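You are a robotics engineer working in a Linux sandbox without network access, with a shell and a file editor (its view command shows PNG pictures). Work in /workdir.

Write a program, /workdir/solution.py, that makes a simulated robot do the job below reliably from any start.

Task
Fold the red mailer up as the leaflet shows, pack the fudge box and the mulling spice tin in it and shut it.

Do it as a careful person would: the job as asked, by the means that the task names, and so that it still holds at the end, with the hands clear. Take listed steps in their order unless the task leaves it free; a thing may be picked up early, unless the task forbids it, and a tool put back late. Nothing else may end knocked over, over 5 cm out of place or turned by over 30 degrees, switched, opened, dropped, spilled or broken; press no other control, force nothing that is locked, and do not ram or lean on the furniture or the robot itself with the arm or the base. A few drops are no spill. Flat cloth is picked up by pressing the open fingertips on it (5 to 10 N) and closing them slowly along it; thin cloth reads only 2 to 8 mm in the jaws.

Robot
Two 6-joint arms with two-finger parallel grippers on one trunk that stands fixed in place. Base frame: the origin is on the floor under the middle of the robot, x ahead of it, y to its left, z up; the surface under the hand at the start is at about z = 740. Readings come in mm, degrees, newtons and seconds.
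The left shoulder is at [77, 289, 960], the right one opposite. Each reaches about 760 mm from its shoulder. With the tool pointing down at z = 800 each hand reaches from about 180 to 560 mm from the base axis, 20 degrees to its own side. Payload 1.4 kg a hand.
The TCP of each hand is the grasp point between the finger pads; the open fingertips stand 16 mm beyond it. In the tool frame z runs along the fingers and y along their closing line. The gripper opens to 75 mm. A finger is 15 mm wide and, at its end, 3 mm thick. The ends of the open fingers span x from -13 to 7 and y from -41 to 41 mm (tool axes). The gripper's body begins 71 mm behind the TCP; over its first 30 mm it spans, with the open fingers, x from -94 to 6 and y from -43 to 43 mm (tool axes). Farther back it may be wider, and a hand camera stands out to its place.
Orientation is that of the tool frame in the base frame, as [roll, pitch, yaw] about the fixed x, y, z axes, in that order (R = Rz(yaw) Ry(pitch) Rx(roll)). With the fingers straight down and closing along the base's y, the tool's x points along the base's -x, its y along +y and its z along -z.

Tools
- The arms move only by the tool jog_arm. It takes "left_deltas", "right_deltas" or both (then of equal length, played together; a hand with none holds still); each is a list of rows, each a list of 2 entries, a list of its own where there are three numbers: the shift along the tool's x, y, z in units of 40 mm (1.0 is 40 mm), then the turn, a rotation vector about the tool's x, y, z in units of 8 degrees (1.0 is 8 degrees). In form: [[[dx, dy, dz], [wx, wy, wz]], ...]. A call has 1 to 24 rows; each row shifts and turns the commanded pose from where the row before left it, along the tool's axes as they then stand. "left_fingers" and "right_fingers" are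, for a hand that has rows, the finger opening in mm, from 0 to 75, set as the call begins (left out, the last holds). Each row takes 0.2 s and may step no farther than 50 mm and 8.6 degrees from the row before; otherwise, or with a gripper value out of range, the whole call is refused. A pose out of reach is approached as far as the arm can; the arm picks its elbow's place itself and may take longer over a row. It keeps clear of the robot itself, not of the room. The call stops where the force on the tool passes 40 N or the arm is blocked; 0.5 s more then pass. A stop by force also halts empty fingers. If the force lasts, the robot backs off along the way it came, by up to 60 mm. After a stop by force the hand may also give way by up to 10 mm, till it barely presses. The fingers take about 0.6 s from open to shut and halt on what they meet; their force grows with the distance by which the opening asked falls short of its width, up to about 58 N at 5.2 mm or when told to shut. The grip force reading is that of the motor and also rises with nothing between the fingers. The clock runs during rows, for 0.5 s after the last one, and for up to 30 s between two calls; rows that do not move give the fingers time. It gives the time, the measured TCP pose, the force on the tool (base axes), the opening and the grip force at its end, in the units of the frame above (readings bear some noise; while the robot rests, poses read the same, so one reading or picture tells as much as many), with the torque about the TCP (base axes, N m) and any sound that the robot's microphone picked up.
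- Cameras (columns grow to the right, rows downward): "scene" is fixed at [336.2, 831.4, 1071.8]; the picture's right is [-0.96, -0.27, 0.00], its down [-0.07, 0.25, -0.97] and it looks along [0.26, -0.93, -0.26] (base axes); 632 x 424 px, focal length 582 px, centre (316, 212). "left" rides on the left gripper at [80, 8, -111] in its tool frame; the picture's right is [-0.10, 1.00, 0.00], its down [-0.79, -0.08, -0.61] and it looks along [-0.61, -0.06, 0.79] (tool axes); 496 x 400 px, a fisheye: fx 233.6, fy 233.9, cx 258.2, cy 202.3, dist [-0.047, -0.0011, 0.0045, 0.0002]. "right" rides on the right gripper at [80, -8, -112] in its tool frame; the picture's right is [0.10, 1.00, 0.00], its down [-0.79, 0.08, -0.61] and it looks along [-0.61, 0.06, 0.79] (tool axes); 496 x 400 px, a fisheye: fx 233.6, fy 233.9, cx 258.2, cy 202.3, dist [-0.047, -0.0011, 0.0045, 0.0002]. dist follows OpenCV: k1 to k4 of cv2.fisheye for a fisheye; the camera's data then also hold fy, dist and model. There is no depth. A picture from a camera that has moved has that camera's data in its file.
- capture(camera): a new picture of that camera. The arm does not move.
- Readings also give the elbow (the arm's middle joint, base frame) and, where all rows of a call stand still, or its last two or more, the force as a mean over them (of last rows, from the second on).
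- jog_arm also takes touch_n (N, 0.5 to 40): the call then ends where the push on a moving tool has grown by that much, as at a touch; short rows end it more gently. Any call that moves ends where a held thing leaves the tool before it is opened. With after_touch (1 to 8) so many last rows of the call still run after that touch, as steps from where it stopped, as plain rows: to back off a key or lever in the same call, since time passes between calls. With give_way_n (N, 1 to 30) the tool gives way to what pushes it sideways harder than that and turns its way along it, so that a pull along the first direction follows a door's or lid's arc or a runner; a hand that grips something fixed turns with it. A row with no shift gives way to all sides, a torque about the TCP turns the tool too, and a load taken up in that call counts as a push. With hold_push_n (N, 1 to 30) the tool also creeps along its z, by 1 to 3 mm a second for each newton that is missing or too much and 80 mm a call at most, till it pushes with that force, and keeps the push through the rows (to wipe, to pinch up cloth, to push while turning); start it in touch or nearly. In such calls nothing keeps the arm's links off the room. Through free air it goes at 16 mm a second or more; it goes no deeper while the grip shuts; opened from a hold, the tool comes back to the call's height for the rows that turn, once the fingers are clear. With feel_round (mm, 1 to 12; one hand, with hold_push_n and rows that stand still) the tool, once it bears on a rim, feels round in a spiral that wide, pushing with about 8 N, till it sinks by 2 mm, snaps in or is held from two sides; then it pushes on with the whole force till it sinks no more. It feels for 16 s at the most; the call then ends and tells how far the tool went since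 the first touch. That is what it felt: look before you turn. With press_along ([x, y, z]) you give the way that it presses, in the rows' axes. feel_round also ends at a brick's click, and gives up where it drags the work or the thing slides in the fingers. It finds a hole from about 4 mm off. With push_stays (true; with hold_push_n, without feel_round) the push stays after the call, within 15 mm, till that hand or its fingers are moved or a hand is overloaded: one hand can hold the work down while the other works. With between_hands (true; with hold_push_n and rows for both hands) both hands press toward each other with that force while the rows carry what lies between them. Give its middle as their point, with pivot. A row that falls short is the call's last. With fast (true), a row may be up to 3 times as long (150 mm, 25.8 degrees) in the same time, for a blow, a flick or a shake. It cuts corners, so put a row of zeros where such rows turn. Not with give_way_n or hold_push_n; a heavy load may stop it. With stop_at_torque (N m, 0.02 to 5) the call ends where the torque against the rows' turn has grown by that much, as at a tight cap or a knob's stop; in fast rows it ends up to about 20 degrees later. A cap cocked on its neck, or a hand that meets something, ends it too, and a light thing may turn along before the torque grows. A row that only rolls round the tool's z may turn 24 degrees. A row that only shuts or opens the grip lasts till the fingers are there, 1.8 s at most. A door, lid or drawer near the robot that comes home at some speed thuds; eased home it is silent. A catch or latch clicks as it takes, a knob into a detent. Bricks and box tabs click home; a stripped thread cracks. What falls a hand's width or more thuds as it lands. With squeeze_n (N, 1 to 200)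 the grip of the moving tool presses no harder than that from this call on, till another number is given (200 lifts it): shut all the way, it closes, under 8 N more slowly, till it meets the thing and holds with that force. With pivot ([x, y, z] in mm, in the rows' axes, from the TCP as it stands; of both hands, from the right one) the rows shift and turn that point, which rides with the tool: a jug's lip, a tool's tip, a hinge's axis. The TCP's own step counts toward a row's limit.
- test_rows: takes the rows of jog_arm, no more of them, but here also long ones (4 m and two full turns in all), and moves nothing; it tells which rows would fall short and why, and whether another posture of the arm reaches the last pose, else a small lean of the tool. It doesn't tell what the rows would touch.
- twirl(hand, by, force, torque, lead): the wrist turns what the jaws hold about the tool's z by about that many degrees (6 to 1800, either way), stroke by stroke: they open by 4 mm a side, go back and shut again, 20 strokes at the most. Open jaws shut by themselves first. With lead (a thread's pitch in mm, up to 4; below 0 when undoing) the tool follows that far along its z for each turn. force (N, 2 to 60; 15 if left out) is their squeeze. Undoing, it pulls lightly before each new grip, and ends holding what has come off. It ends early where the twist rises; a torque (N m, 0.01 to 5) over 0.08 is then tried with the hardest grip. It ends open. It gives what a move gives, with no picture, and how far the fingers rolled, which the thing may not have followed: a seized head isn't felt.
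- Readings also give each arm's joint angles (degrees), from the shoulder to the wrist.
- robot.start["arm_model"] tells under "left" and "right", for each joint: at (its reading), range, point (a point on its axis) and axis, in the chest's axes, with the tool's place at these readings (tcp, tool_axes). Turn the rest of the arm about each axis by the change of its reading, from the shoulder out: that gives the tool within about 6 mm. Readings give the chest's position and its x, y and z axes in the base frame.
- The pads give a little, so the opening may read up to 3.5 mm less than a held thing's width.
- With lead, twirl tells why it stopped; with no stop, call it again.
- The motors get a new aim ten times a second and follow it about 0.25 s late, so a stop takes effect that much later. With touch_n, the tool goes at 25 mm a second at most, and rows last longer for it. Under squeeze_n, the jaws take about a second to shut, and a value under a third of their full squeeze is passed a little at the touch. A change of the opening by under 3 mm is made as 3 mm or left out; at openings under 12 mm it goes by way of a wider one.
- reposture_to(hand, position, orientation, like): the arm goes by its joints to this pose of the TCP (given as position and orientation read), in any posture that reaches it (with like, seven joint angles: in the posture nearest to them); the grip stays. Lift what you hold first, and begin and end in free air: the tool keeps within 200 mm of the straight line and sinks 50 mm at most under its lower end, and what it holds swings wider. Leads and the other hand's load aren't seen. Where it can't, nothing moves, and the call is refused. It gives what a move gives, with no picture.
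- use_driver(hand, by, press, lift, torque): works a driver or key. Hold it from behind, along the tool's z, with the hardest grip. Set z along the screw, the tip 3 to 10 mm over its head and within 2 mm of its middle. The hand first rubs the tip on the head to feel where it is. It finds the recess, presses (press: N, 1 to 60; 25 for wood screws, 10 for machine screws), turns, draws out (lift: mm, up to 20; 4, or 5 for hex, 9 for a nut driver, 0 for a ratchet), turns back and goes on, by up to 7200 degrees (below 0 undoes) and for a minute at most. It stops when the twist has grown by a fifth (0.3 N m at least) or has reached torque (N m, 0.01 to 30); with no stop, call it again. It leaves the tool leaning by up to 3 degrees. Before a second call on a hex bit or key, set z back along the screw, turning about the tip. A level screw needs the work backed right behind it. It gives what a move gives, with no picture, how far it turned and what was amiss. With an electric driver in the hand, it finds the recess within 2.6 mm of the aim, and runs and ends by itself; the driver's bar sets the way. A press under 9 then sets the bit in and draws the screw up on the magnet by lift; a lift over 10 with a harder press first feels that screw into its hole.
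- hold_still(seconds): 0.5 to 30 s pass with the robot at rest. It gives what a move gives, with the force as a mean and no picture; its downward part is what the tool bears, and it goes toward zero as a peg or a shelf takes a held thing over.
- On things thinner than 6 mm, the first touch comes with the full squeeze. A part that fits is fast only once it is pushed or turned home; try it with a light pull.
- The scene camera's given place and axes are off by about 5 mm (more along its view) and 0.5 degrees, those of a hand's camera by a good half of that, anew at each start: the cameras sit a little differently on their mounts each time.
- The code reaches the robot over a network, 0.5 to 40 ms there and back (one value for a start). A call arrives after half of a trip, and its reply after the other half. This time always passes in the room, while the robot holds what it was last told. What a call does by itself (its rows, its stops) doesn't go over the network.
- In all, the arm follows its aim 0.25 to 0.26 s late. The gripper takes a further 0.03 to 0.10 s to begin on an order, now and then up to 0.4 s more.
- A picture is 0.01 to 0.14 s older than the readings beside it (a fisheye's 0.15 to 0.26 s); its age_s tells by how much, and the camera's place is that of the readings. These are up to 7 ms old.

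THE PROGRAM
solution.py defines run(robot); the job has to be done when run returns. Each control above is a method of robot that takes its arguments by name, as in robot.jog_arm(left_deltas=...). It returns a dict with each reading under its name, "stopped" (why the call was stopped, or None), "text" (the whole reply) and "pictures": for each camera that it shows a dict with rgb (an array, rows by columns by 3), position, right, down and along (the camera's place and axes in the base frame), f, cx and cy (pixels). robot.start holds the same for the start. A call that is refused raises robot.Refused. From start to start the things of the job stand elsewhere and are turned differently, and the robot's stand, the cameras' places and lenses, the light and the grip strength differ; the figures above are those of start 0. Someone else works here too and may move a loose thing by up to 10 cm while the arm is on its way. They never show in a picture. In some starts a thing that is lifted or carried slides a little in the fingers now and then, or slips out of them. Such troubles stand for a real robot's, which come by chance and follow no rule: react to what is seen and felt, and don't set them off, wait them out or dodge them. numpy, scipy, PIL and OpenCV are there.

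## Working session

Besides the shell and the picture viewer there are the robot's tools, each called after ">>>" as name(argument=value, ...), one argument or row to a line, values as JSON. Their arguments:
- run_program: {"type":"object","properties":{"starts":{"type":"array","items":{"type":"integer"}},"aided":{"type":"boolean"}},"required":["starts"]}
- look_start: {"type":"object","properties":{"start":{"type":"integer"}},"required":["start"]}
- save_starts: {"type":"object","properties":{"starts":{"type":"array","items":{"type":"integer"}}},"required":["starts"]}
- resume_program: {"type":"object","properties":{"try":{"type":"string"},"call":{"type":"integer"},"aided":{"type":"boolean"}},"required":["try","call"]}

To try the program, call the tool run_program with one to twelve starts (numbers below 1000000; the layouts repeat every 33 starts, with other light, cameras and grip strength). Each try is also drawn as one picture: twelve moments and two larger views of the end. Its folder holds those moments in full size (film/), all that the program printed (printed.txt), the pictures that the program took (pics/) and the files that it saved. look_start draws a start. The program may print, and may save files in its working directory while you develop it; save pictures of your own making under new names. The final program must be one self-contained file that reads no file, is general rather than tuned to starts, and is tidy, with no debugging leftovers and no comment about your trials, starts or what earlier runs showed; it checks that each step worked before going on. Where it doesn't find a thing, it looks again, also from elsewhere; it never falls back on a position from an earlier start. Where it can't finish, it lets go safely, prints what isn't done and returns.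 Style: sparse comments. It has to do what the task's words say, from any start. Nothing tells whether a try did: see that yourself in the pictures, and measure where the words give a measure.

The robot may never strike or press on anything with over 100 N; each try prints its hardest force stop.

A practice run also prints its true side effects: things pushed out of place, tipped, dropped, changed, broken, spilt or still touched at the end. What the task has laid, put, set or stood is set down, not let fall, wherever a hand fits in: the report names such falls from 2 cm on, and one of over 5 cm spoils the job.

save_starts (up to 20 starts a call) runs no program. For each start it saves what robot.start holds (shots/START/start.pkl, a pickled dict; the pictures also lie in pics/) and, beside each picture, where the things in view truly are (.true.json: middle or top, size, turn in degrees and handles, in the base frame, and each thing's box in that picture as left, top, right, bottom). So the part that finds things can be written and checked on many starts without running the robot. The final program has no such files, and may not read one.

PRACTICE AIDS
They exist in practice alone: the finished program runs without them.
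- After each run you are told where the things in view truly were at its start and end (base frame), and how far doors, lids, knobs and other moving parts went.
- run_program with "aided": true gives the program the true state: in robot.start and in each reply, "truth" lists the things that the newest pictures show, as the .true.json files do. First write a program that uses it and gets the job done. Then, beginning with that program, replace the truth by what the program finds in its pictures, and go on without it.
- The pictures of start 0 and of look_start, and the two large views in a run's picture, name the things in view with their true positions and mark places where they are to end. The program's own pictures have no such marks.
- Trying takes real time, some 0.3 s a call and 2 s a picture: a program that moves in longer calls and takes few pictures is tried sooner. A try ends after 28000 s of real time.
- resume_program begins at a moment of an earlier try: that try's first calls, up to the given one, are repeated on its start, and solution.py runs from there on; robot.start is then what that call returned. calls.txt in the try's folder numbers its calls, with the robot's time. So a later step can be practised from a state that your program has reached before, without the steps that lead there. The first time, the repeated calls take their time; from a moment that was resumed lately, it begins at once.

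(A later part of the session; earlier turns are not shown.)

```bash
cd /workdir && cat src/g_tray.py
```

```text
# ---------------------------------------------------------------- folding the tray

WORK_TRAY = planar(404, 0, -90)
EAR_WAYS = {  # height of the push, then the ear's angle with the hand's way of leaning
    'front': (35, [(-12, -88, -25, 16), (40, -88, -25, 15), (85, -88, -29, 18), (125, -94, -38, 16), (157, -96, -35, 2)]),
    'back': (18, [(-14, -86, -63, 3), (40, -114, -47, 4), (85, -135, -31, 18), (125, -145, -15, 25), (157, -135, 5, 38)])}
ROLL_UP = [  # the three creases, place of the fingertip on the inner wall, opening, the hand's lean, force
    (15, 3, 3, 205, -14, 0, -62, 9, .7), (30, 8, 8, 205, -14, 0, -65, 10, 1), (48, 17, 16, 205, -14, 0, -60, 13, 1.3),
    (65, 28, 26, 205, -12, 0, -50, 21, 1.6), (78, 37, 34, 203, -6, 25, -40, 29, 2), (88, 45, 42, 201, 2, 52, -32, 36, 2.5)]
LOCKING = [  # opening, squeeze, push of the palm
    (36, 200, 4), (22, 200, 3), (9.3, 200, 3), (0, 13, 3), (0, 13, 22), (0, 18, 4), (0, 18, 28), (13, 200, 24),
    (0, 26, 3), (0, 26, 32), (13, 200, 26)]
PALM = (6, 0, -63)
STEEP = tilted(180, 4, 26)  # a hand that leans farther can catch the front wall's edge and lift the blank


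def crease_moment(length, angle, rest=0):
    """N mm with which a crease of this length resists."""
    return length / 30 * np.clip(angle - rest, 0, 12 + .4 * max(angle - 12, 0))


def on_panel(name, angle, point):
    """A point of the flat blank when this panel stands at the angle, and the way into its outer face."""
    M = frames({name: angle})[name]
    return apply(M, point), M[:3, 2]


def along_keys(keys, value):
    keys = np.array(keys, float)
    return [np.interp(value, keys[:, 0], column) for column in keys.T[1:]]


def wall_grasp(x, camera, leaning, angle):
    M = frames({'front wall': angle})['front wall'] @ inv(frames({'front wall': 90})['front wall'])
    return M @ put([x, -56.5, 37.5], tilted(camera, leaning, 0))


def side_creases(side):
    return [side + part for part in (' outer wall', ' wall top', ' inner wall')]


class Folder(Clearer):
    """Folds the blank into an open tray."""

    def __init__(self, robot):
        super().__init__(robot)
        self.holding, self.locked = {}, set()

    def measure(self, h, spans, within=2.5):
        """spans: for each crease that has changed, the least, the likeliest and the largest angle."""
        for name, (low, likely, high) in spans.items():
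            self.eye.expect({name: likely}, (high - low) / 5)
        self.inspect(h, {name: (span[0], span[2]) for name, span in spans.items()}, within)

    def pinch_up(self, spot, outward, sideways, press, squeeze):
        """Stands one fingertip on the spot, pinches the flap's edge with the other and rolls it up."""
        h, out = 'right', np.array([0, outward, 0.])
        arm, R = self.hands.arm[h], turn(out * sideways) @ facing(180)
        standing = lambda width: (0, -np.sign(R[:, 1] @ out) * width / 2, 16)
        rolled = lambda p, a, width=75: put(p, turn(np.cross(out, UP) * a) @ R, standing(width))
        p = np.array([*spot, 3 + abs(sideways) / 10])
        tipped = self.angles['back wall'] > 2.5  # the lid's weight then tips the blank, which misleads the eye
        (self.reach if tipped else self.approach)(h, rolled(p + 50 * UP, -2.8), 75)
        self.go(h, rolled(p + 10 * UP, -2.8))
        self.hands.settle(h)
        self.go(h, rolled(p - 2 * UP, -2.8), step=5, wait=0)
        self.go(h, rolled(p, -2.8), force=-press * UP, point=standing(75))
        self.hands.grip(h, 0, wait=8, squeeze_n=squeeze)
        tip = standing(arm.width)
        show(self, 'pinched', [h], tip) #dev
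        p[:2] = apply(self.at(h), tip)[:2]
        self.go(h, [rolled(p, a, arm.width) for a in np.linspace(3, 50, 7)], force=-press * UP, point=tip, spin=8, wait=0)
        show(self, 'rolled', [h], tip) #dev
        self.go(h, [raised(self.at(h), z) for z in (8, 20, 65)], opening=75, wait=0)
        self.eye.moved(3, 1.5)

    def lift_front_wall(self):
        for tries in range(6):
            if self.angles['front wall'] > 26 - 2 * tries:
                return
            self.pinch_up((-30, -49), -1, 6, 18, 14)
            self.measure('right', {'front wall': (-4, 22, 52)})
        raise Trouble('the front wall does not come up')

    def hold_base(self):
        P = put([0, -41, 3.5], STEEP)
        self.reach('right', raised(P, 75), 0)
        self.go('right', [raised(P, 8), raised(P, -1)], step=10, wait=0)
        self.go('right', P, force=-11 * UP)
        self.eye.loosen(5, 'front wall')

    def lean_on_base(self, R, newtons):
        self.go('right', put(apply(self.aim('right'), TIP), R), force=-newtons * UP, spin=5)
        show(self, 'lean', ['right']) #dev

    def leave_base(self):
        self.go('right', [raised(self.aim('right'), z) for z in (4, 30, 75)])

    def slide_back(self):
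        """The fingertips on its base slide a blank that has strayed back to the working place."""
        for _ in range(3):
            shift = (WORK_BLANK - self.B)[:3, 3]
            if norm(shift) < 45:
                return
            self.rest('left')
            self.hold_base()
            self.hands.move(right=pose(shift) @ self.hands.arm['right'].goal, step=22,
                            force={'right': (11 * (.55 * unit(shift) - UP), TIP)})
            self.go('right', self.at('right'), force=-8 * UP)
            self.eye.moved(14, 6, pose(shift) @ self.B)
            show(self, 'slid', ['right']) #dev
            self.inspect('left')
            self.leave_base()

    def lift_back_wall(self):
        for squeeze, x in product((12, 14, 10), (107, 104)):
            self.pinch_up((x, 46), 1, -12, 20, squeeze)
            self.eye.expect({'back wall': 16}, 3)
            self.hold_base()
            self.measure('left', {'back wall': (-2, 16, 40)}, 1.5)
            self.leave_base()
            self.slide_back()
            if self.angles['back wall'] > 11.5:
                return
            self.rest('left')
        raise Trouble('the back wall does not come up')

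    def overfold_back_wall(self):
        """Card springs back, so the wall is laid far over; gives the angle that it reached."""
        rest = self.angles['back wall']

        def at(angle, radius, tilt):
            p, inward = on_panel('back wall', angle, (0, 56.5 + radius, -3))
            return put(p, tilted(180, 8, -tilt)), inward * crease_moment(180, angle, rest) / radius

        keys = [(34, 185, 80), (43, 130, 80), (54, 70, 72), (72, 52, 62), (90, 55, 55), (110, 57, 47), (127, 58, 40)]
        keys = [key for key in keys if key[0] > rest]
        start = pose([0, 40, 0]) @ at(*keys[0])[0]
        if rest < 30:
            start = put([0, 315, max(30, 200 * np.sin(np.radians(rest)) - 22)], tilted(180, 8, -77))
        self.hold_base()
        self.lean_on_base(tilted(180, 4, 44), 21)
        self.approach('left', start, 0)
        if rest < 30:
            self.go('left', pose([0, -70, 0]) @ start)
        poses, forces = zip(*(at(*key) for key in keys))
        self.go('left', list(poses), force=forces, step=18)
        show(self, 'b127') #dev
        for angle, newtons in ((139, 8), (146, 14), (151, 19), (154, 22), (157, 25), (159, 28), (160, 31)):
            P, push = at(angle, 57, 183 - angle)
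            pressed = self.go('left', P, force=newtons * unit(push), step=8, wait=2)
            _, y, z = apply(self.at('left'), TIP)
            peak = 182.5 - np.degrees(np.arctan2(z - 1.5, 56.5 - y))
            show(self, 'b%d=%d' % (angle, peak)) #dev
            if peak > 155 and newtons >= 25 or not pressed:
                break
        self.go('left', [at(angle, 52, tilt)[0] for angle, tilt in ((140, 38), (115, 45), (90, 55), (70, 62))], step=15)
        self.go('left', pose([0, 60, 20]) @ self.aim('left'))
        self.lean_on_base(STEEP, 10)
        self.leave_base()
        self.eye.moved(4, 2)
        self.eye.expect({'lid': -9}, 5)
        self.measure('right', {'back wall': (50, 86, 102), **{side + ' back ear': (-52, -28, 8) for side in OUT}}, 4)
        return peak

    def backstop(self, height):
        """The left hand's shut fingers stand behind the back wall."""
        P = put(on_panel('back wall', self.angles['back wall'], (10, 56.5 + height, -4))[0], tilted(180, 3, -50))
        self.approach('left', pose([0, 30, 15]) @ P, 0)
        self.go('left', P, step=10)
        return P

    def overfold_front_wall(self, newtons):
        rest, R = self.angles['front wall'], tilted(180, 0, 10)
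        edge = on_panel('front wall', rest, (0, -120, 0))[0]
        self.approach('right', put([25, edge[1] - 26, 75], R), 0)
        stop = self.backstop(7)
        self.go('right', put([25, edge[1] - 16, np.clip(edge[2] - 12, 9, 40)], R))
        for angle, y, z in ((45, -98, 24), (60, -82, 32), (90, -61, 45), (120, -36, 44), (135, -25, 38)):
            if angle > rest + 8:
                push = on_panel('front wall', max(angle, 90), (0, 0, 0))[1] * crease_moment(180, angle, rest) / 48
                self.hands.move(left=self.B @ stop, right=self.B @ put([25, y, z], R), step=12, wait=0,
                                force={'right': (self.B[:3, :3] @ push, TIP), 'left': (-self.B[:3, 1] * push[1], TIP)})
                show(self, 'f%d' % angle) #dev
        for angle, share in ((142, .5), (148, 1)):
            p, inward = on_panel('front wall', angle, (25, -108.5, -2))
            self.go('right', put(p, R), force=newtons * share * unit(inward - .6 * UP), step=8, wait=2)
            show(self, 'f%d' % angle) #dev
        self.go('right', [put([25, y, z], R) for y, z in ((-30, 42), (-62, 52), (-90, 60), (-100, 95))], step=15)
        self.go('left', pose([0, 50, 25]) @ stop)
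        self.eye.moved(5, 3)
        self.eye.loosen(5, 'back wall')
        self.measure('right', {'front wall': (30, 80, 102), **{side + ' front ear': (-30, -4, 8) for side in OUT}}, 4)

    def fold_back_wall(self):
        for tries in range(3):
            self.slide_back()
            if self.angles['back wall'] < 11.5:
                self.lift_back_wall()
            peak = self.overfold_back_wall()
            if self.angles['back wall'] > 84 - 2 * tries - 3 * (peak > 156):
                return
        raise Trouble('the back wall does not stay up')

    def fold_front_wall(self):
        for newtons in (17, 24, 30):
            if self.angles['front wall'] >= 70:
                return
            self.slide_back()
            self.overfold_front_wall(newtons)
        if self.angles['front wall'] < 62:
            raise Trouble('the front wall does not stay up')

    def take(self, h, grasp, way_out, opening, width):
        """Grips the mailer where the function grasp says, coming against way_out (tool axes)."""
        for _ in range(3):
            self.approach(h, lambda: grasp() @ pose(way_out), opening)
            self.go(h, grasp(), step=15)
            self.hands.settle(h, within=1.5)
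            self.hands.grip(h, 0, wait=7, squeeze_n=30)
            show(self, 'took', [h]) #dev
            held = -2.5 < self.hands.arm[h].width - width < 2
            self.holding[h], self.eye.rocking = way_out, .4
            self.eye.moved(1.5, 1)
            if held:
                return
            self.let_go(h)
            self.eye.moved(6, 3)
        raise Trouble('the %s hand gets no hold of the mailer' % h)

    def let_go(self, h):
        if h in self.holding:
            self.go(h, self.aim(h), wait=0)
            self.hands.grip(h, 34, squeeze_n=200)
            self.go(h, self.aim(h) @ pose(self.holding.pop(h)))
            self.eye.rocking = .4 if self.holding else .1
            self.eye.moved(1.5, 1)

    def hold_front(self, h, grasp, angle, goal=None):
        """Grips the front wall, stands it at the angle and slides the mailer to the goal."""
        if h not in self.holding:
            self.take(h, lambda: wall_grasp(*grasp, self.angles['front wall']), 55 * wall_grasp(*grasp, 90)[2, :3], 36, 3)
        B, P = self.B, wall_grasp(*grasp, angle)
        if goal is not None:
            shift, by = (goal - B)[:2, 3], wrap(yaw_of(goal) - yaw_of(B))
            self.hands.move(**{h: [planar(*(B[:2, 3] + shift * t), yaw_of(B) + by * t) @ P for t in np.linspace(0, 1, 9)]},
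                            step=25, spin=6)
            self.eye.moved(5, 3, goal)
            self.eye.loosen(4, 'back wall')
        self.go(h, P, force=-6 * UP)
        self.eye.expect({'front wall': angle}, 2.5)
        show(self, 'held', [h]) #dev

    def turn_lid_away(self):
        if abs(wrap(yaw_of(self.B) + 90)) > 55:
            self.rest('left')
            self.hold_front('right', (20, 180, 0), 80, planar(415, -20, -50))
            self.free_front('right')
        self.rest('right')
        self.hold_front('left', (-40, 180, 35), 86, WORK_TRAY)

    def free_front(self, h):
        self.let_go(h)
        self.eye.loosen(7, 'front wall')

    def overfold_ear(self, side, which, peak):
        s, name, (height, ways) = OUT[side], '%s %s ear' % (side, which), EAR_WAYS[which]
        rest, y = self.angles[name], (56.5 + height) * (1 if which == 'back' else -1)

        def at(angle):
            M = frames({**self.angles, name: angle})[name]
            R = mirrored(s, UP, along_keys(ways, angle))[:3, :3]
            return put(apply(M, (s * 130, y, -4)), R), M[:3, 2] * crease_moment(55, angle, rest) / 40

        def start():
            behind = 51 * np.sin(np.radians(max(0, -self.angles[name]))) * np.sign(y)
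            return pose([0, behind, 0]) @ at(max(0, self.angles[name]) - 14)[0]

        self.approach(side, lambda: backed(start(), 55), 0)
        poses, forces = zip(*map(at, [*(a for a in (15, 40, 65, 85, 105, 125) if a > rest), peak]))
        self.go(side, [start(), *poses], force=[np.zeros(3), *forces], step=12)
        show(self, 'ear', [side]) #dev
        way = self.B[:3, :3] @ unit(forces[-1])
        if self.hands.arm[side].miss() @ way > 2:
            self.hands.insist(side, way, most=6)
            show(self, 'insist', [side]) #dev
        self.go(side, [raised(at(angle)[0], z) for angle, z in ((peak - 12, 0), (118, 12), (108, 80))], step=15)
        self.eye.moved(2, 1.5)
        self.eye.loosen(6, which + ' wall')
        self.measure(side, {name: (min(rest, 0) - 12, 84, 120)}, 4)

    def fold_ears(self, side):
        for which in ('back', 'front'):
            name, peak = '%s %s ear' % (side, which), 153
            for tries in range(4):
                if self.angles[name] > 77 - 3 * tries:
                    break
                peak = min(peak + 1.4 * (85 - self.angles[name]) * (tries > 0 and self.angles[name] > 55), 172)
                self.overfold_ear(side, which, peak)
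            else:
                if self.angles[name] < 65:
                    raise Trouble('the %s does not stay folded' % name)

    def right_back_wall(self, side):
        """Eases the back wall upright, so that its ear fits under the side's top."""
        at = lambda x, angle, off: mirrored(OUT[side], on_panel('back wall', angle, (x, 82.5, -off))[0], (-86, -63, 3))
        self.approach(side, lambda: at(150, self.angles['back wall'] - 14, 14), 0)
        self.go(side, at(80, self.angles['back wall'] - 14, 14))
        self.go(side, at(80, 94, 5), force=[0, -4, 0], step=8)
        show(self, 'upright', [side]) #dev
        self.go(side, [at(80, 70, 14), at(160, 70, 14)])
        self.eye.expect({'back wall': 83}, 4)
        self.eye.moved(4, 2)

    def get_under_side(self, side):
        """The holding hand tips the tray so that the other's fingertips can slide under the flap."""
        s, holder = OUT[side], OTHER[side]
        under = lambda x, z: mirrored(s, (x, -14, z), (-90, -60, 9))
        self.approach(side, under(258, 28), 0)
        G, edge = self.aim(holder), pose([-s * 93.3, 0, 0])
        tipped = lambda a: edge @ pose(R=rot('y', -s * a)) @ inv(edge) @ G
        self.go(holder, [tipped(a) for a in (3, 5, 7)], force=-4 * UP, step=8, spin=3)
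        show(self, 'tipped') #dev
        self.go(side, [under(235, 12), under(203, 12)], step=20)
        self.go(holder, [tipped(a) for a in (5, 3, 0)], force=-4 * UP, step=8, spin=3, wait=0)
        self.go(holder, G, force=-9 * UP)
        self.eye.moved(2, 1)
        self.eye.expect(dict(zip(side_creases(side), (6, 1, 1))), 2.5)
        self.eye.look(side)

    def curl_side(self, side):
        """Curls the side over the ears and ends with the fingers astride it."""
        s, names = OUT[side], side_creases(side)
        for *angles, x, y, opening, tilt_x, tilt_y, newtons in ROLL_UP:
            M, tip = frames(dict(zip(names, angles)))[names[2]], (0, s * (opening / 2 + 1.5 * (opening > 0)), 16)
            P = put(apply(M, (s * x, y, -2)), mirrored(s, UP, (-90, tilt_x, tilt_y))[:3, :3], tip)
            self.go(side, P, force=newtons * M[:3, 2], point=tip, opening=opening, step=12, wait=2 * (opening > 0))
            show(self, 's%d' % angles[0], [side], tip) #dev
        for y, z, opening, tilt in ((10, 38, 50, -22), (14, 28, 46, -12), (17, 19, 40, -4)):
            tip = (0, -s * opening / 2, 16)
            self.go(side, mirrored(s, (95, y, z), (-90, tilt, 42), tip), force=-2 * UP, point=tip, opening=opening, step=6)
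            show(self, 'z%d' % z, [side], tip) #dev

    def lock_side(self, side):
        """The jaws bring the tabs over their slots and the palm presses them in; tells whether they clicked."""
        s, clicks = OUT[side], self.hands.clicks
        for opening, squeeze, newtons in LOCKING * 3:
            P = mirrored(s, (95, 18, 11), (-90, 0, 42), (0, -s * max(opening, 9.5) / 2, 16))
            self.go(side, P, force=-newtons * UP, point=PALM, opening=opening, squeeze_n=squeeze, step=6, wait=4)
            show(self, 'w%.1f/%d ' % (opening, squeeze) + tab_text(self, side), [side]) #dev
            if self.hands.clicks > clicks:
                break
        P = mirrored(s, (90, 18, 11), (-90, 0, 42))
        self.go(side, P, force=-22 * UP, point=PALM, opening=18, squeeze_n=200, wait=4)
        show(self, 'open', [side]) #dev
        self.go(side, [P, backed(P, 80)], opening=24)
        self.eye.moved(2, 1.5)
        return self.hands.clicks > clicks

    def fold_side(self, side):
        names = side_creases(side)
        if side not in self.locked:
            if not self.locked:
                self.right_back_wall(side)
            self.get_under_side(side)
            self.curl_side(side)
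            checkpoint(self, side + '_curled') #dev
            if not self.lock_side(side):
                raise Trouble('the %s side does not lock' % side)
            self.eye.expect({**dict.fromkeys(names, 90), side + ' front ear': 90, side + ' back ear': 90}, 1.5)
            self.eye.expect({'front wall': 90, 'back wall': 90}, 1)
            self.inspect(side)
            self.locked.add(side)

    def hold_side(self, h):
        P = mirrored(OUT[h], (90, 0, 30), (-90, 0, 35))
        if h not in self.holding:
            self.take(h, lambda: P, -60 * UP, 34, 9)
        self.go(h, P, force=-6 * UP)

    def fold_right_ears(self):
        self.turn_lid_away()
        self.fold_ears('right')

    def hand_over_front(self):
        if 'right' not in self.holding:
            self.free_front('left')
            self.rest('left')
        self.hold_front('right', (40, 0, -35), 86)

    def fold_left_ears(self):
        self.hand_over_front()
        self.fold_ears('left')

    def fold_left_side(self):
        self.hand_over_front()
        self.hold_front('right', (40, 0, -35), 90)
        self.fold_side('left')

    def fold_right_side(self):
        self.let_go('right')
        self.rest('right')
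        self.hold_side('left')
        self.fold_side('right')
        self.let_go('left')
```

```bash
cd /workdir && cat src/a_core.py
```

```text
"""Folds the red mailer, packs the fudge box and the spice tin in it and shuts it.

The hand cameras' pictures are matched with a model of the blank; one filter keeps the mailer's place, the angles of
its creases and the arms' true geometry. Card springs back, so each crease is bent too far and then measured.
Lengths are in mm, angles in degrees, forces in N.
"""
import re
from contextlib import suppress
from itertools import product

import cv2
import numpy as np
from scipy.ndimage import map_coordinates
from scipy.optimize import least_squares
from scipy.spatial import ConvexHull
from scipy.spatial.transform import Rotation

HANDS = ('left', 'right')
SIDE = {'left': 1, 'right': -1}
OTHER = {'left': 'right', 'right': 'left'}
TABLE = 740.0
inv = np.linalg.inv
norm = np.linalg.norm


class Trouble(Exception):
    pass


# ---------------------------------------------------------------- geometry

def unit(v):
    v = np.asarray(v, float)
    return v / norm(v)


def pose(p=(0, 0, 0), R=None):
    M = np.eye(4)
    M[:3, 3] = p
    if R is not None:
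        M[:3, :3] = R
    return M


def rot(axis, deg):
    c, s = np.cos(np.radians(deg)), np.sin(np.radians(deg))
    if axis == 'x':
        return np.array([[1, 0, 0], [0, c, -s], [0, s, c]])
    if axis == 'y':
        return np.array([[c, 0, s], [0, 1, 0], [-s, 0, c]])
    return np.array([[c, -s, 0], [s, c, 0], [0, 0, 1]])


def turn(v):
    return cv2.Rodrigues(np.radians(np.asarray(v, float)))[0]


def turn_of(R):
    return np.degrees(Rotation.from_matrix(R).as_rotvec())


def nudge(v):
    return pose(v[:3], turn(v[3:6]))


def gap(A, B):
    return np.r_[A[:3, :3].T @ (B[:3, 3] - A[:3, 3]), turn_of(A[:3, :3].T @ B[:3, :3])]


def blend(A, B, t):
    return A @ nudge(gap(A, B) * t)


def apply(M, X):
    return np.asarray(X, float) @ M[:3, :3].T + M[:3, 3]


def planar(x, y, yaw):
    return pose([x, y, TABLE], rot('z', yaw))


def yaw_of(M):
    return np.degrees(np.arctan2(M[1, 0], M[0, 0]))


def wrap(a, period=360):
    return (a + period / 2) % period - period / 2


DOWN = np.diag([-1., 1., -1.])
TIP = (0, 0, 16)


def lean(azimuth, tilt, roll=0):
    """Fingers tilted from straight down toward the azimuth."""
    return rot('z', azimuth) @ rot('y', -tilt) @ DOWN @ rot('z', roll)


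def facing(camera, azimuth=0, tilt=0):
    """The camera's side toward one azimuth, then the fingers tilted toward the other."""
    return lean(azimuth, tilt, azimuth + 180 - camera)


def put(p, R, point=TIP):
    """Tool pose that has the tool's point at p."""
    return pose(np.asarray(p, float) - R @ np.asarray(point, float), R)


# ---------------------------------------------------------------- kinematics

LOW = np.array([-148, -88, 2, -88, 2, -118.])
HIGH = np.array([173, 118, 175, 88, 178, 118.])
STIFFNESS = np.array([80, 80, 80, 10, 10, 10.])
UPPER, FORE, WRIST, HAND = 264.0, 252.2, 74.0, np.array([44, 0, 166.6])


def links(h, q):
    """Points and axes of the six joints, and the TCP pose."""
    s = SIDE[h]
    R = rot('z', -s * q[0])
    a, b, c = np.radians([q[1], q[1] + q[2] - 13.76, q[1] + q[2] + q[3]])
    steps = np.array([[0, 0, 0], [20, 0, 0], [UPPER * np.sin(a), 0, UPPER * np.cos(a)],
                      [FORE * np.sin(b), 0, FORE * np.cos(b)], [WRIST * np.sin(c), 0, WRIST * np.cos(c)], [0, 0, 0]])
    points = np.array([60, 300 * s, 960.]) + np.cumsum(steps, 0) @ R.T
    P = R @ rot('y', np.degrees(c))
    H = P @ rot('x', -s * (q[4] - 90)) @ rot('z', -s * q[5])
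    axes = np.array([[0, 0, -s], R[:, 1], R[:, 1], R[:, 1], -s * P[:, 0], -s * H[:, 2]])
    return points, axes, pose(points[5] + H @ HAND, H)


def forward(h, q):
    return links(h, q)[2]


def inverse(h, P):
    """Joint angles for a TCP pose, and how far they are from their limits."""
    s = SIDE[h]
    R = P[:3, :3]
    w = P[:3, 3] - R @ HAND - [60, 300 * s, 960.]
    yaw = np.degrees(np.arctan2(w[1], w[0]))
    z = R[:, 2] @ rot('z', yaw)
    pitch = np.degrees(np.arctan2(z[0], z[2])) % 360
    side = np.degrees(np.arcsin(np.clip(-z[1], -1, 1)))
    roll = yaw_of((rot('z', yaw) @ rot('y', pitch) @ rot('x', side)).T @ R)
    out = np.hypot(w[0], w[1]) - 20 - WRIST * np.sin(np.radians(pitch))
    up = w[2] - WRIST * np.cos(np.radians(pitch))
    far = np.hypot(out, up)
    bend = np.arccos(np.clip((far ** 2 - UPPER ** 2 - FORE ** 2) / (2 * UPPER * FORE), -1, 1))
    q1 = np.degrees(np.arctan2(out, up) - np.arctan2(FORE * np.sin(bend), UPPER + FORE * np.cos(bend)))
    q2 = np.degrees(bend) + 13.76
    q = np.array([-s * yaw, q1, q2, pitch - q1 - q2, 90 - s * side, -s * roll])
    return q, min((q - LOW).min(), (HIGH - q).min(), (UPPER + FORE - far) / 2)


def torques(h, q, force, point=TIP):
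    points, axes, P = links(h, q)
    return (np.cross(apply(P, point) - points, force) * axes).sum(1) / 1000


def weight_torques(h, q):
    points, axes, P = links(h, q)
    masses = ((1.2, points[1:3].mean(0), 2), (1.0, points[2:4].mean(0), 3), (1.3, apply(P, [-44, 0, -130]), 6))
    tau = np.zeros(6)
    for m, c, n in masses:
        d = c - points[:n]
        tau[:n] += 0.00981 * m * (d[:, 0] * axes[:n, 1] - d[:, 1] * axes[:n, 0])
    return tau


# ---------------------------------------------------------------- cameras

def camera_pose(pic):
    U, _, V = np.linalg.svd(np.column_stack([pic['right'], pic['down'], pic['along']]))
    return pose(pic['position'], U @ V)


def distort(t, k):
    return 1 + t * t * (k[0] + t * t * (k[1] + t * t * (k[2] + t * t * k[3])))


def project(pic, C, X):
    Y = (np.asarray(X, float) - C[:3, 3]) @ C[:3, :3]
    if 'dist' in pic:
        r = np.hypot(Y[..., 0], Y[..., 1]) + 1e-9
        t = np.minimum(np.arctan2(r, Y[..., 2]), 1.6)
        k = t * distort(t, pic['dist']) / r
    else:
        k = 1 / np.maximum(Y[..., 2], 1e-3)
    return np.stack([pic['cx'] + pic['f'] * k * Y[..., 0], pic['cy'] + pic.get('fy', pic['f']) * k * Y[..., 1]], -1)


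def rays(pic, C, uv):
    uv = np.asarray(uv, float)
    x, y = (uv[..., 0] - pic['cx']) / pic['f'], (uv[..., 1] - pic['cy']) / pic.get('fy', pic['f'])
    d = np.hypot(x, y) + 1e-9
    t = np.arctan(d)
    if 'dist' in pic:
        for _ in range(8):
            t = d / distort(t, pic['dist'])
    return np.stack([np.sin(t) * x / d, np.sin(t) * y / d, np.cos(t)], -1) @ C[:3, :3].T


def sample(img, uv):
    return map_coordinates(img, [uv[..., 1], uv[..., 0]], order=1, mode='constant', cval=0)


def fingertip_pixel(pic, guess):
    x0, y0 = int(guess[0]) - 20, int(guess[1]) - 20
    w = cv2.resize(pic['rgb'][y0:y0 + 50, x0:x0 + 40, 0].astype(np.float32), None, fx=4, fy=4,
                   interpolation=cv2.INTER_CUBIC)
    labels = cv2.connectedComponents((w < np.percentile(w[150:], 15) + 35).astype(np.uint8))[1]
    ys, xs = np.nonzero(labels == np.bincount(labels[-8:].ravel(), minlength=2)[1:].argmax() + 1)
    if not len(ys) or ys.min() < 25 or ys.min() > 150:
        return None
    y, x = ys.min(), xs[ys <= ys.min() + 1].mean()
    column = w[:, int(x)]
    light, dark = np.median(column[y - 24:y - 10]), np.median(column[y + 4:y + 14])
    y += 6
    while y > 0 and column[y] < (light + dark) / 2:
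        y -= 1
    return np.array([x0 + (x + .5) / 4 - .5, y0 + (y + 1) / 4 - .5]) if light - dark > 45 else None


# ---------------------------------------------------------------- arms

# Joint offsets, camera on its mount, shoulder mount, give of the joints under load, backlash.
CAL_MEAN = np.r_[np.zeros(12), 3, 0, 0, 0, -.9, 0, .15, .06, .02, .3, .5, .3, .08, 0, 0, .15, .08, .1]
CAL_SPREAD = np.r_[1, 1.2, 1.2, 2.5, 2.5, 2.5, .4, .4, .8, .35, .35, .35, 10, 6, 3, .4, .7, .4,
                   .02, .03, .03, .15, .2, .02, .01, .01, .01, .08, .08, .01]


class Arm:
    """Relates the motors' readings to where the hand truly is."""

    def __init__(self, h, start):
        self.h = h
        self.cal = CAL_MEAN.copy()
        self.read(start)
        self.aim = self.reading.copy()
        self.goal = self.pose()
        self.lens = start['pictures'][h]
        self.mount = inv(self.reading) @ camera_pose(self.lens)
        self.given_mount = self.mount.copy()
        self.tips, self.white = [], None
        self.drag = np.array([[.27, .85, .55, .5, .5, .45]] * 2)
        self.load = np.zeros(6)
        self.push = (np.zeros(3), TIP)

    def read(self, reply):
        h = self.h
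        self.reading = pose(reply[h + '_position'],
                            Rotation.from_euler('xyz', reply[h + '_orientation'], degrees=True).as_matrix())
        self.q = inverse(h, self.reading)[0]
        self.width, self.grip = reply[h + '_width'], reply[h + '_grip_force']
        self.force = np.array(reply.get(h + '_mean force', reply[h + '_wrist_force']), float) #dev

    def pose(self, q=None, cal=None, load=0):
        q = self.q if q is None else q
        c = self.cal if cal is None else cal
        tau = weight_torques(self.h, q) - load
        P = forward(self.h, q + c[:6] + c[18:24] * tau + c[24:30] * np.tanh(tau / .1))
        shoulder = np.array([60, 300 * SIDE[self.h], 920.])
        return pose(shoulder + c[12:15], turn(c[15:18])) @ pose(-shoulder) @ P

    def now(self):
        return self.pose(load=self.load)

    def miss(self, point=TIP):
        return apply(self.goal, point) - apply(self.now(), point)

    def softness(self, point=TIP):
        """Millimetres that the point gives for each newton."""
        J = np.array([torques(self.h, self.q, d, point) for d in np.eye(3)])
        return 1000 * (J / STIFFNESS) @ J.T

    def camera(self, q=None, cal=None, load=None):
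        c = self.cal if cal is None else cal
        return self.pose(q, c, self.load if load is None else load) @ self.mount @ nudge(c[6:12])

    def solve(self, P, load=0):
        Q = P
        for _ in range(3):
            q = inverse(self.h, Q)[0]
            Q = forward(self.h, q) @ inv(self.pose(q, load=load)) @ P
        return inverse(self.h, Q)

    def sight_tips(self, pic):
        """The open fingertips in the picture fix the camera's place on its mount."""
        X = np.array([[5.2, s * (self.width / 2 + 1.8), 16] for s in (-1, 1)])
        seen = [fingertip_pixel(pic, u) for u in project(pic, self.given_mount, X)]
        if self.width < 70 or any(u is None for u in seen):
            return
        fit = least_squares(lambda v: np.r_[(project(pic, pose(v) @ self.given_mount, X) - seen).ravel(), v / 8],
                            np.zeros(3))
        if fit.cost < 2:
            self.tips.append(fit.x)
            self.mount = pose(np.median(self.tips, 0)) @ self.given_mount


class Hands:
    """Moves both arms along true poses, making up for the joints' friction and softness."""

    def __init__(self, robot):
        self.robot = robot
        self.arm = {h: Arm(h, robot.start) for h in HANDS}
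        self.reply = robot.start
        self.clicks, self.carrying = 0, False

    def take(self, reply):
        self.reply = reply
        self.clicks += reply['text'].count('click')
        for arm in self.arm.values():
            arm.read(reply)
        return reply

    def picture(self, name):
        return self.robot.capture(camera=name)['pictures'][name]

    def move(self, left=None, right=None, force=None, fingers=None, step=30, spin=7, wait=1, **options):
        """left, right: a pose or a list of them. force: {hand: (force or one per pose, tool point)} to exert."""
        ways = {h: list(w) if isinstance(w, list) else [w] for h, w in zip(HANDS, (left, right)) if w is not None}
        force = force or {}
        for h in force:
            ways.setdefault(h, [self.arm[h].goal])
        count = max(map(len, ways.values()))
        ways = {h: [self.arm[h].goal] + w + w[-1:] * (count - len(w)) for h, w in ways.items()}
        poses, marks = {h: [] for h in ways}, []
        for i in range(count):
            gaps = [gap(w[i], w[i + 1]) for w in ways.values()]
            n = max(1, int(np.ceil(max(max(norm(g[:3]) / step, norm(g[3:]) / spin) for g in gaps) - 1e-6)))
            marks += [i - 1 + (j + 1) / n for j in range(n)]
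            for h, w in ways.items():
                poses[h] += [blend(w[i], w[i + 1], (j + 1) / n) for j in range(n)]
        aims, heading = {}, {}
        for h in poses:
            pushes, point = force.get(h, (np.zeros(3), TIP))
            pushes = np.atleast_2d(pushes)
            pushes = np.column_stack([np.interp(marks, range(len(pushes)), f) for f in pushes.T])
            aims[h], heading[h] = self.aims_for(h, poses[h], pushes, point)
        if not self.send(aims, wait, fingers or {}, options):
            return False
        for h in poses:
            arm = self.arm[h]
            arm.goal = poses[h][-1]
            if not arm.load.any():
                lag = (inverse(h, arm.aim)[0] - arm.q) * heading[h]
                for j in np.nonzero(heading[h] * (lag < 2.5))[0]:
                    k = int(heading[h][j] > 0)
                    arm.drag[k, j] += .6 * (np.clip(lag[j], .1, 1.6) - arm.drag[k, j])
        return True

    def grip(self, h, opening, wait=4, **options):
        """Sets the fingers while the arm keeps its aim."""
        return self.send({h: [self.arm[h].aim]}, wait, {h: opening}, options)

    def aims_for(self, h, poses, pushes, point):
        arm = self.arm[h]
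        q_at, aims, heading = arm.q.copy(), [], np.zeros(6)
        for P, push in zip(poses, pushes):
            q, margin = arm.solve(P)
            load = torques(h, q, push, point)
            if load.any():
                q, margin = arm.solve(P, load)
            if margin < -3:
                raise Trouble('a pose is out of the %s arm\'s reach' % h)
            moving = np.abs(q - q_at) > .08
            heading = np.sign(q - q_at) * moving
            q_at = np.where(moving, q, q_at)
            q = q + heading * np.where(heading > 0, arm.drag[1], arm.drag[0]) + np.degrees(load / STIFFNESS)
            q = np.clip(q, LOW + .5, HIGH - .5)
            q[2] = max(q[2], 17)
            aims.append(forward(h, q))
        arm.load, arm.push = load, (push, point)
        return aims, heading

    def send(self, aims, wait, fingers, options):
        for h, opening in fingers.items():
            options[h + '_fingers'] = float(np.clip(opening, 0, 75))
            aims.setdefault(h, [self.arm[h].aim] * len(next(iter(aims.values()))))
        rows = {h: [] for h in aims}
        last = {h: self.arm[h].aim for h in aims}
        for i in range(len(next(iter(aims.values())))):
            gaps = [gap(last[h], aims[h][i]) for h in aims]
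            n = int(np.ceil(max(max(norm(g[:3]) / 48, norm(g[3:]) / 8.4, 1e-6) for g in gaps)))
            for h in aims:
                rows[h] += [blend(last[h], aims[h][i], (j + 1) / n) for j in range(n)]
                last[h] = aims[h][i]
        rows = {h: r + r[-1:] * wait for h, r in rows.items()}
        count = len(next(iter(rows.values())))
        for first in range(0, count, 24):
            for h in rows:
                arm, deltas = self.arm[h], []
                for P in rows[h][first:first + 24]:
                    g = gap(arm.aim, P)
                    deltas.append([(g[:3] / 40).tolist(), (g[3:] / 8).tolist()])
                    arm.aim = P
                options[h + '_deltas'] = deltas
            try:
                reply = self.take(self.robot.jog_arm(**options))
            except self.robot.Refused as refusal:
                for h in rows:
                    self.anchor(h)
                    self.arm[h].goal = self.arm[h].now()
                raise Trouble('a move was refused (%s)' % refusal)
            if slip := not self.carrying and re.search(r'stopped in row (\d+).*left the tool', reply['text']):
                rest = {h: rows.get(h, [arm.aim] * count)[first + int(slip[1]) - 1:] for h, arm in self.arm.items()}
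                for h in HANDS:
                    self.anchor(h)
                return self.send(rest, 0, {}, options)
            short = [h for h in rows if h + ' hand out of reach' in reply['text']]
            if reply['stopped'] or short:
                for h in HANDS if reply['stopped'] else short:
                    arm = self.arm[h]
                    self.anchor(h)
                    arm.load, arm.push = np.zeros(6), (np.zeros(3), TIP)
                    arm.goal = arm.now()
                return False
        return True

    def anchor(self, h):
        """After a call that was cut short the aim is set anew to where the arm stands."""
        self.arm[h].aim = self.arm[h].reading.copy()
        with suppress(self.robot.Refused):
            self.take(self.robot.reposture_to(hand=h, position=self.reply[h + '_position'],
                                              orientation=self.reply[h + '_orientation']))

    def settle(self, *hands, within=1.0, point=TIP):
        """Repeats the last goal till the fingertips are there."""
        for _ in range(4):
            off = [h for h in hands if norm(self.arm[h].miss(point)) > within]
            if not off or not self.move(**{h: self.arm[h].goal for h in off}, wait=0):
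                break

    def insist(self, h, along, point=TIP, within=1.0, most=14, tries=4):
        """Pushes harder or less along these directions till the fingertip is at its goal."""
        arm, along = self.arm[h], np.atleast_2d(along)
        for _ in range(tries):
            miss = along @ arm.miss(point)
            if norm(miss) < within:
                return True
            push = arm.push[0] + np.linalg.solve(along @ arm.softness(point) @ along.T, miss) @ along
            if not self.move(force={h: (push * min(1, most / norm(push)), point)}):
                return False
        return norm(along @ arm.miss(point)) < 2 * within
```

```bash
cd /workdir && cat src/i_run.py dev/dv.py dev/sm.py dev/sl.py dev/bw.py dev/mk.sh dev/final.sh; ls runs | tail -30
```

```text
# ---------------------------------------------------------------- the job

def ears(side):
    return [side + ' back ear', side + ' front ear']


STEPS = [  # what is to be done, how, and the creases that it moves
    ('find the mailer and the two things', Packer.survey, []),
    ('set the two things aside', Packer.set_both_aside, []),
    ('lay out the blank', Packer.lay_out_blank, []),
    ('lift the front wall', Packer.lift_front_wall, ['front wall']),
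    ('fold the back wall up', Packer.fold_back_wall, ['back wall']),
    ('fold the front wall up', Packer.fold_front_wall, ['front wall']),
    ('fold the right ears in', Packer.fold_right_ears, ['front wall', *ears('right')]),
    ('fold the left ears in', Packer.fold_left_ears, ['front wall', *ears('left')]),
    ('lock the left side', Packer.fold_left_side, side_creases('left')),
    ('lock the right side', Packer.fold_right_side, side_creases('right')),
    ('pack the two things', Packer.pack_both, []),
    ('fold the tuck flap', Packer.fold_tuck, list(LID)),
    ('fold the wings', Packer.fold_wings, [*LID, 'left lid wing', 'right lid wing']),
    ('shut the lid', Packer.shut, list(LID))]


def take_hands_away(job):
    """Lets go of whatever is held and brings both hands to rest."""
    for h, arm in job.hands.arm.items():
        with suppress(Trouble):
            if h in job.holding:
                job.let_go(h)
            elif job.room(h, arm.now(), arm.width, job.obstacles()) < 10:
                job.hands.move(**{h: arm.now()}, fingers={h: arm.width + 16 * (arm.width > 1)}, wait=3, squeeze_n=200)
                job.hands.move(**{h: raised(backed(arm.now(), 60), 15)}, step=15)
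    job.holding.clear()
    for h in HANDS * 2:
        with suppress(Trouble):
            if norm(gap(job.hands.arm[h].goal, REST[h])) > 15:
                job.rest(h)


def carry_out(job, step, creases):
    """Tries a step up to three times; gives what went wrong at the last, or None."""
    for again in range(3):
        try:
            if again and job.lying | job.packed:
                job.eye.moved(15, 6)
                job.measure(HANDS[again % 2], {name: (-30, job.angles[name], 120) for name in creases}, 6)
            step(job)
            return None
        except Exception as trouble:
            say('TROUBLE', trouble, traceback.format_exc()[-500:]) #dev
            wrong = trouble
            take_hands_away(job)
    return wrong


def run(robot):
    job = Packer(robot)
    for k, (_, step, creases) in enumerate(STEPS):
        if wrong := carry_out(job, step, creases):
            print('Stopped because %s. Not done: %s.' % (wrong, '; '.join(what for what, *_ in STEPS[k:])))
            return
    take_hands_away(job)
    print('The mailer is folded, packed and shut.')


# ================================================================ DEV
import os, pickle, glob, time, traceback
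np.set_printoptions(precision=1, suppress=True, linewidth=220)
_lf = None; _real={}; _count={}
def say(*a):
    global _lf
    if _lf is None: _lf = open('log.txt', 'w')
    print(*a, file=_lf, flush=True)
class Spy:
    def __init__(s, robot):
        s.r = robot; s.start = robot.start; s.Refused = robot.Refused; s.n = 0; s.truth = {}; s.note(robot.start); s.t=0
    def note(s, r):
        s.t=r.get('time',0) if 'time' in r else getattr(s,'t',0)
        for t in r.get('truth', []) or []: s.truth[t['name'].replace('red mailer ', '')] = dict(t, n=s.n)
    def __getattr__(s, k):
        def f(**kw):
            t0=time.time(); r = getattr(s.r, k)(**kw); s.n += 1; s.note(r); _real[k]=_real.get(k,0)+time.time()-t0; _count[k]=_count.get(k,0)+1
            extra = [l[:400] for l in r['text'].split('\n') if l and not l.startswith(('time', 'left_', 'right_', 'chest', 'stops so far')) and 'joints allow' not in l]
            if extra and k not in ('capture','test_rows'): say('   !', s.n, [e[:60 if 'left the tool' in e else 330] for e in extra], *([vec(r[h+'_wrist_force']) for h in HANDS] if r.get('stopped') else []))
            return r
        return f
SHORT = {'front wall':'F','back wall':'B','left front ear':'lfe','right front ear':'rfe','left back ear':'lbe','right back ear':'rbe','left outer wall':'lo','right outer wall':'ro','left wall top':'lt','right wall top':'rt','left inner wall':'li','right inner wall':'ri','lid':'L','left lid wing':'lw','right lid wing':'rw','tuck flap':'T'}
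_shown={}
def angles_text(spy,every=False):
    o=[]
    for n, t in sorted(spy.truth.items()):
        if n in SHORT and (abs(t['now']-_shown.get(n,0))>1.5 or every and abs(t['now'])>1.5):
            _shown[n]=t['now']; o.append(f"{SHORT[n]}={t['now']:.0f}{'' if t['n']==spy.n else '?'}")
    return ' '.join(o)
PIV={'front wall':(0,-56.5),'back wall':(0,56.5),'lid':(0,119.4),'tuck flap':(0,229)}
for _h,_s in OUT.items(): PIV.update({_h+' outer wall':(93.3*_s,0),_h+' wall top':(156.3*_s,0),_h+' inner wall':(163.1*_s,0),_h+' front ear':(90*_s,-88.8),_h+' back ear':(90*_s,88.8),_h+' lid wing':(82.2*_s,172.7)})
def true_angles(spy): return {n:t['now'] for n,t in spy.truth.items() if n in PANELS}
def true_box(spy):
    m = spy.truth['red mailer']; F=frames(true_angles(spy)); a=[[0,0]]; b=[m['centre'][:2]]
    for n,t in spy.truth.items():
        if n in PIV and t['n']==m['n']: a.append(apply(F[n],[*PIV[n],1.5])[:2]); b.append(t['pivot'][:2])
    a=np.array(a); b=np.array(b)
    o=least_squares(lambda v:np.r_[(a@rot('z',v[2])[:2,:2].T+v[:2]-b).ravel(),v[2]-m['yaw']],[*m['centre'][:2],m['yaw']],loss='soft_l1')
    return planar(*o.x)
def vec(v,d=0): return '['+' '.join(f'{x:.{d}f}'.replace('-0','0',1) if abs(x)<.5*10**-d else f'{x:.{d}f}' for x in v)+']'
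def box_text(spy,B):
    m = spy.truth.get('red mailer')
    if not m: return ''
    return vec(gap(B,true_box(spy))[[0,1,5]],1)+(f" tilt{m['tilt']:.0f}" if m['tilt']>.7 else '')+('' if m['n']==spy.n else '?')
def show(W, tag, hs=HANDS, point=TIP):
    H=W.hands; spy = H.robot; o = f'[{spy.n}] {tag:7s}'; I = inv(W.B)
    for h in hs:
        a = H.arm[h]; o += f" {h[0]}:{vec(apply(I @ a.now(), point))} e{vec(apply(I @ a.now(), point) - apply(I @ a.goal, point))}"+(f" f{vec(I[:3,:3]@a.push[0])}" if a.push[0].any() else '')+f" w{a.width:.1f}"+(f' g{a.grip:.0f}' if a.grip>3 else '')
    say(o, '|', angles_text(spy), '|', box_text(spy,W.B))
def tab_text(W,side):
    t=true_angles(W.hands.robot); p=apply(frames(t)[side+' inner wall'],[OUT[side]*226.9,0,1.5]); return f"tab{abs(p[0]):.1f},{p[2]:.1f}"
def overlay(v,e):
    im=(255*(v.pic['rgb'][:,:,::-1]/255.)**.75).astype(np.uint8); k=1.3; im=cv2.resize(im,None,fx=k,fy=k,interpolation=cv2.INTER_CUBIC)
    for c in cv2.findContours(v.free.copy(),cv2.RETR_LIST,cv2.CHAIN_APPROX_NONE)[0]: cv2.polylines(im,[((c+.5)*k).astype(np.int32)],True,(255,120,0),1)
    for u,f,d,c in zip(e['u'],e['found'],e['denied'],e['cut']):
        cv2.circle(im,tuple(np.round(((u+.5)*k-.5)*8).astype(int).tolist()),9,((255,255,0) if c else (0,255,0)) if f else (255,0,255) if d else (128,128,128),-1,cv2.LINE_AA,3)
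    return im
def report_look(T,view,fit,tag,before=None):
    spy=T.hands.robot; e=fit['edges']; t=true_angles(spy); o=f"[{spy.n}] look {view.arm.h[0]} {tag} {e['found'].sum()}/{e['denied'].sum()}/{len(e['u'])} s{fit['surprise']:.0f}"
    if before: o+=' d'+vec(gap(inv(before[0])@before[1],inv(T.B)@view.camera()),1)
    A=T.angles if tag=='ok' else dict(zip(CREASES,fit['angles']))
    o+=' '+' '.join(f"{SHORT[n]}={A[n]:.0f}~{T.doubt(n):.0f}({t.get(n,np.nan):.0f})" for n in CREASES if abs(A[n]-t.get(n,A[n]))>2.5 or T.doubt(n)>3 or n in getattr(T,'searched',()))
    say(o,'|',box_text(spy,T.B))
    cv2.imwrite(f'L{spy.n}_{tag}.jpg',overlay(view,e))
def dump_look(T,view,search):
    spy=T.hands.robot; arms={h:{k:v for k,v in a.__dict__.items() if k!='lens'} for h,a in T.hands.arm.items()}
    pickle.dump(dict(x=T.x,P=T.P.astype(np.float32),rocking=T.rocking,edge=T.table_edge,pic=view.pic,h=view.arm.h,arms=arms,search=search,truth=spy.truth,n=spy.n,extra={k:v for k,v in T.__dict__.items() if k not in ('hands','x','P','view')}),open(f'L{spy.n}.pkl','wb'))
def report_item(W,name,item):
    spy=W.hands.robot; t=spy.truth.get(name)
    if item is None: return say(f'[{spy.n}] item',name[:5],'NOT SEEN')
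    o=f"[{spy.n}] item {name[:5]} {vec([*item['pose'][:2,3],yaw_of(item['pose'])])} e{item['doubt']:.1f} {item['size'][2]} z{item['pose'][2,3]-740:.0f}"
    if t: g=gap(planar(*t['centre'][:2],t['yaw']),item['pose']); o+=' off'+vec([g[0],g[1],wrap(g[5],180)])
    say(o)
def snap(W, cam, tag):
    p = W.hands.picture(cam); cv2.imwrite(f'{tag}_{cam}.png', p['rgb'][:, :, ::-1]); return p
def checkpoint(W, name):
    H=W.hands; spy=H.robot; skip=lambda d,*k:{a:b for a,b in d.items() if a not in k}
    pickle.dump(dict(W=skip(W.__dict__,'hands','eye','carry'),H=skip(H.__dict__,'robot','arm'),arm={h:a.__dict__ for h,a in H.arm.items()},T=skip(W.eye.__dict__,'hands','view'),n=spy.n,truth=spy.truth),open(f'cp_{name}.pkl','wb'))
    say('CHECKPOINT', name, os.path.basename(os.getcwd()), spy.n, f't={spy.t:.0f} cpu={time.process_time():.0f}', {k[:3]:(_count[k],round(v)) for k,v in _real.items()}, vec(W.eye.x[60:63]), angles_text(spy,True))
def restore(robot, run, name, cls=None):
    d = pickle.load(open(sorted(glob.glob(f'/workdir/runs/{run}*/cp_{name}.pkl'),key=len)[0], 'rb')); spy = Spy(robot); spy.n = d['n']; spy.truth = d['truth'] | spy.truth
    class Old:
        start=dict(d['H']['reply'],pictures={h:d['arm'][h]['lens'] for h in HANDS})
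    W=(cls or Job)(Old); W.__dict__.update(d['W']); W.hands.__dict__.update(d['H']); W.hands.robot=spy; W.eye.__dict__.update(d['T'])
    for h in HANDS: W.hands.arm[h].__dict__.update(d['arm'][h])
    for i in W.lying.values(): i.setdefault('floor',TABLE)
    return W
Job=Packer
def go_on(robot,run=None,name=None,until=None,prepare=None):
    W=restore(robot,run,name) if run else Job(Spy(robot)); names=[s[1].__name__ for s in STEPS]
    if prepare: prepare(W)
    try:
        for what,step,creases in STEPS[names.index(name)+1 if name in names else 0:]:
            if isinstance(wrong:=carry_out(W,step,creases),Exception): say('GAVE UP',what,wrong); print('GAVE UP',what,wrong); return W
            checkpoint(W,step.__name__)
            if step.__name__==until: return W
        take_hands_away(W); show(W,'END'); print('DONE')
    except Exception: say(traceback.format_exc()[-900:]); print('CRASH')
    return W
"""summary of runs: sm.py 077 [-v]"""
import sys,glob,re,os
for d in sorted(glob.glob(f'/workdir/runs/{sys.argv[1]}*')):
    L=open(d+'/log.txt').read().split('\n') if os.path.exists(d+'/log.txt') else []
    o=[]; last=None
    for l in L:
        if l.startswith('CHECKPOINT'):
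            p=l.split(); last=l
            if 'curled' not in p[1]: o.append(''.join(w[0] for w in p[1].split('_'))+':'+p[3])
        elif l.startswith('TROUBLE'): o.append('\n   TROUBLE '+l[8:].split(' Traceback')[0][:70].split('  ')[0]+'\n  ')
        elif l.startswith('GAVE'): o.append(l[:90])
        elif ' LOST ' in l or ' BAD ' in l: o.append(re.sub(r'\[(\d+)\] look (.) (\w).*',r'<\3\1>',l))
        elif 'NOT SEEN' in l: o.append('<N%s>'%l.split(']')[0][1:])
        elif l.startswith(' ') and '!' in l[:5] and 'left the tool' not in l and 'click' not in l: o.append('{%s %s}'%(l.split()[1],re.sub(r"stopped in row \d+ ",'',l.split('[',1)[1])[1:42]))
        elif 'Error' in l: o.append(l[:120])
    print(os.path.basename(d),' '.join(o))
    if last: print('    ',re.sub(r"\{.*\}",'',last)[11:].replace('?',''))
    p=open(d+'/printed.txt').read().strip().split('\n')[-1] if os.path.exists(d+'/printed.txt') else ''
    print('    ',p[:150])
"""side lock summary"""
import sys,glob,re,os
for d in sorted(glob.glob(f'/workdir/runs/{sys.argv[1]}*')):
    t=open(d+'/log.txt').read()
    for m in re.finditer(r'CHECKPOINT (left|right)_curled.*?\] (.*?)\n(.*?)\] open',t,re.S):
        a=dict(x.split('=') for x in m[2].replace('?','').split()); s=m[1][0]
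        steps=re.findall(r'(click)|\] w\S+ tab(\S+)',m[3])
        print(os.path.basename(d)[4:],s,'B',a.get('B'),'F',a.get('F'),'e',a.get(s+'be'),a.get(s+'fe'),' '.join(c and '*' or x for c,x in steps))
"""back wall summary"""
import sys,glob,re,os
for d in sorted(glob.glob(f'/workdir/runs/{sys.argv[1]}*')):
    t=open(d+'/log.txt').read()
    if 'CHECKPOINT fold_back_wall' not in t: continue
    t=t.split('CHECKPOINT lift_front_wall')[-1]; a,b=t.split('CHECKPOINT fold_back_wall'); B=0; o=[]
    for l in a.split('\n'):
        if m:=re.search(r'\| (?:.* )?B=(\d+)',l): B=m[1]
        if m:=re.search(r'\] b(1[45]\d)=(\d+)',l): o.append(f'{m[2]}({B})')
        if 'rolled' in l: o.append('R'+re.search(r' w(\d+)',l)[1])
    print(os.path.basename(d)[4:],' '.join(o),'->',re.search(r'\] (B=.*)',b)[1].replace('?',''), '|',re.search(r'B=(\d+)~',a[a.rfind('] b1'):])[1])
#!/bin/bash
cd /workdir; cat src/*.py dev/dv.py "$@" > solution.py
#!/bin/bash
cd /workdir; cat src/*.py | grep -v '#dev$' > solution.py; python -m py_compile solution.py && wc -l solution.py
088_start65
088_start66
088_start86
089_start100
089_start102
089_start103
089_start105
089_start109
089_start111
089_start118
089_start119
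089_start124
089_start126
089_start128
089_start129
090_start33000
090_start33002
090_start33005
090_start33007
090_start33008
090_start33009
090_start33011
090_start33013
090_start33014
090_start33015
090_start33016
090_start33017
091_start33015
092_start33015
093_start33015
```

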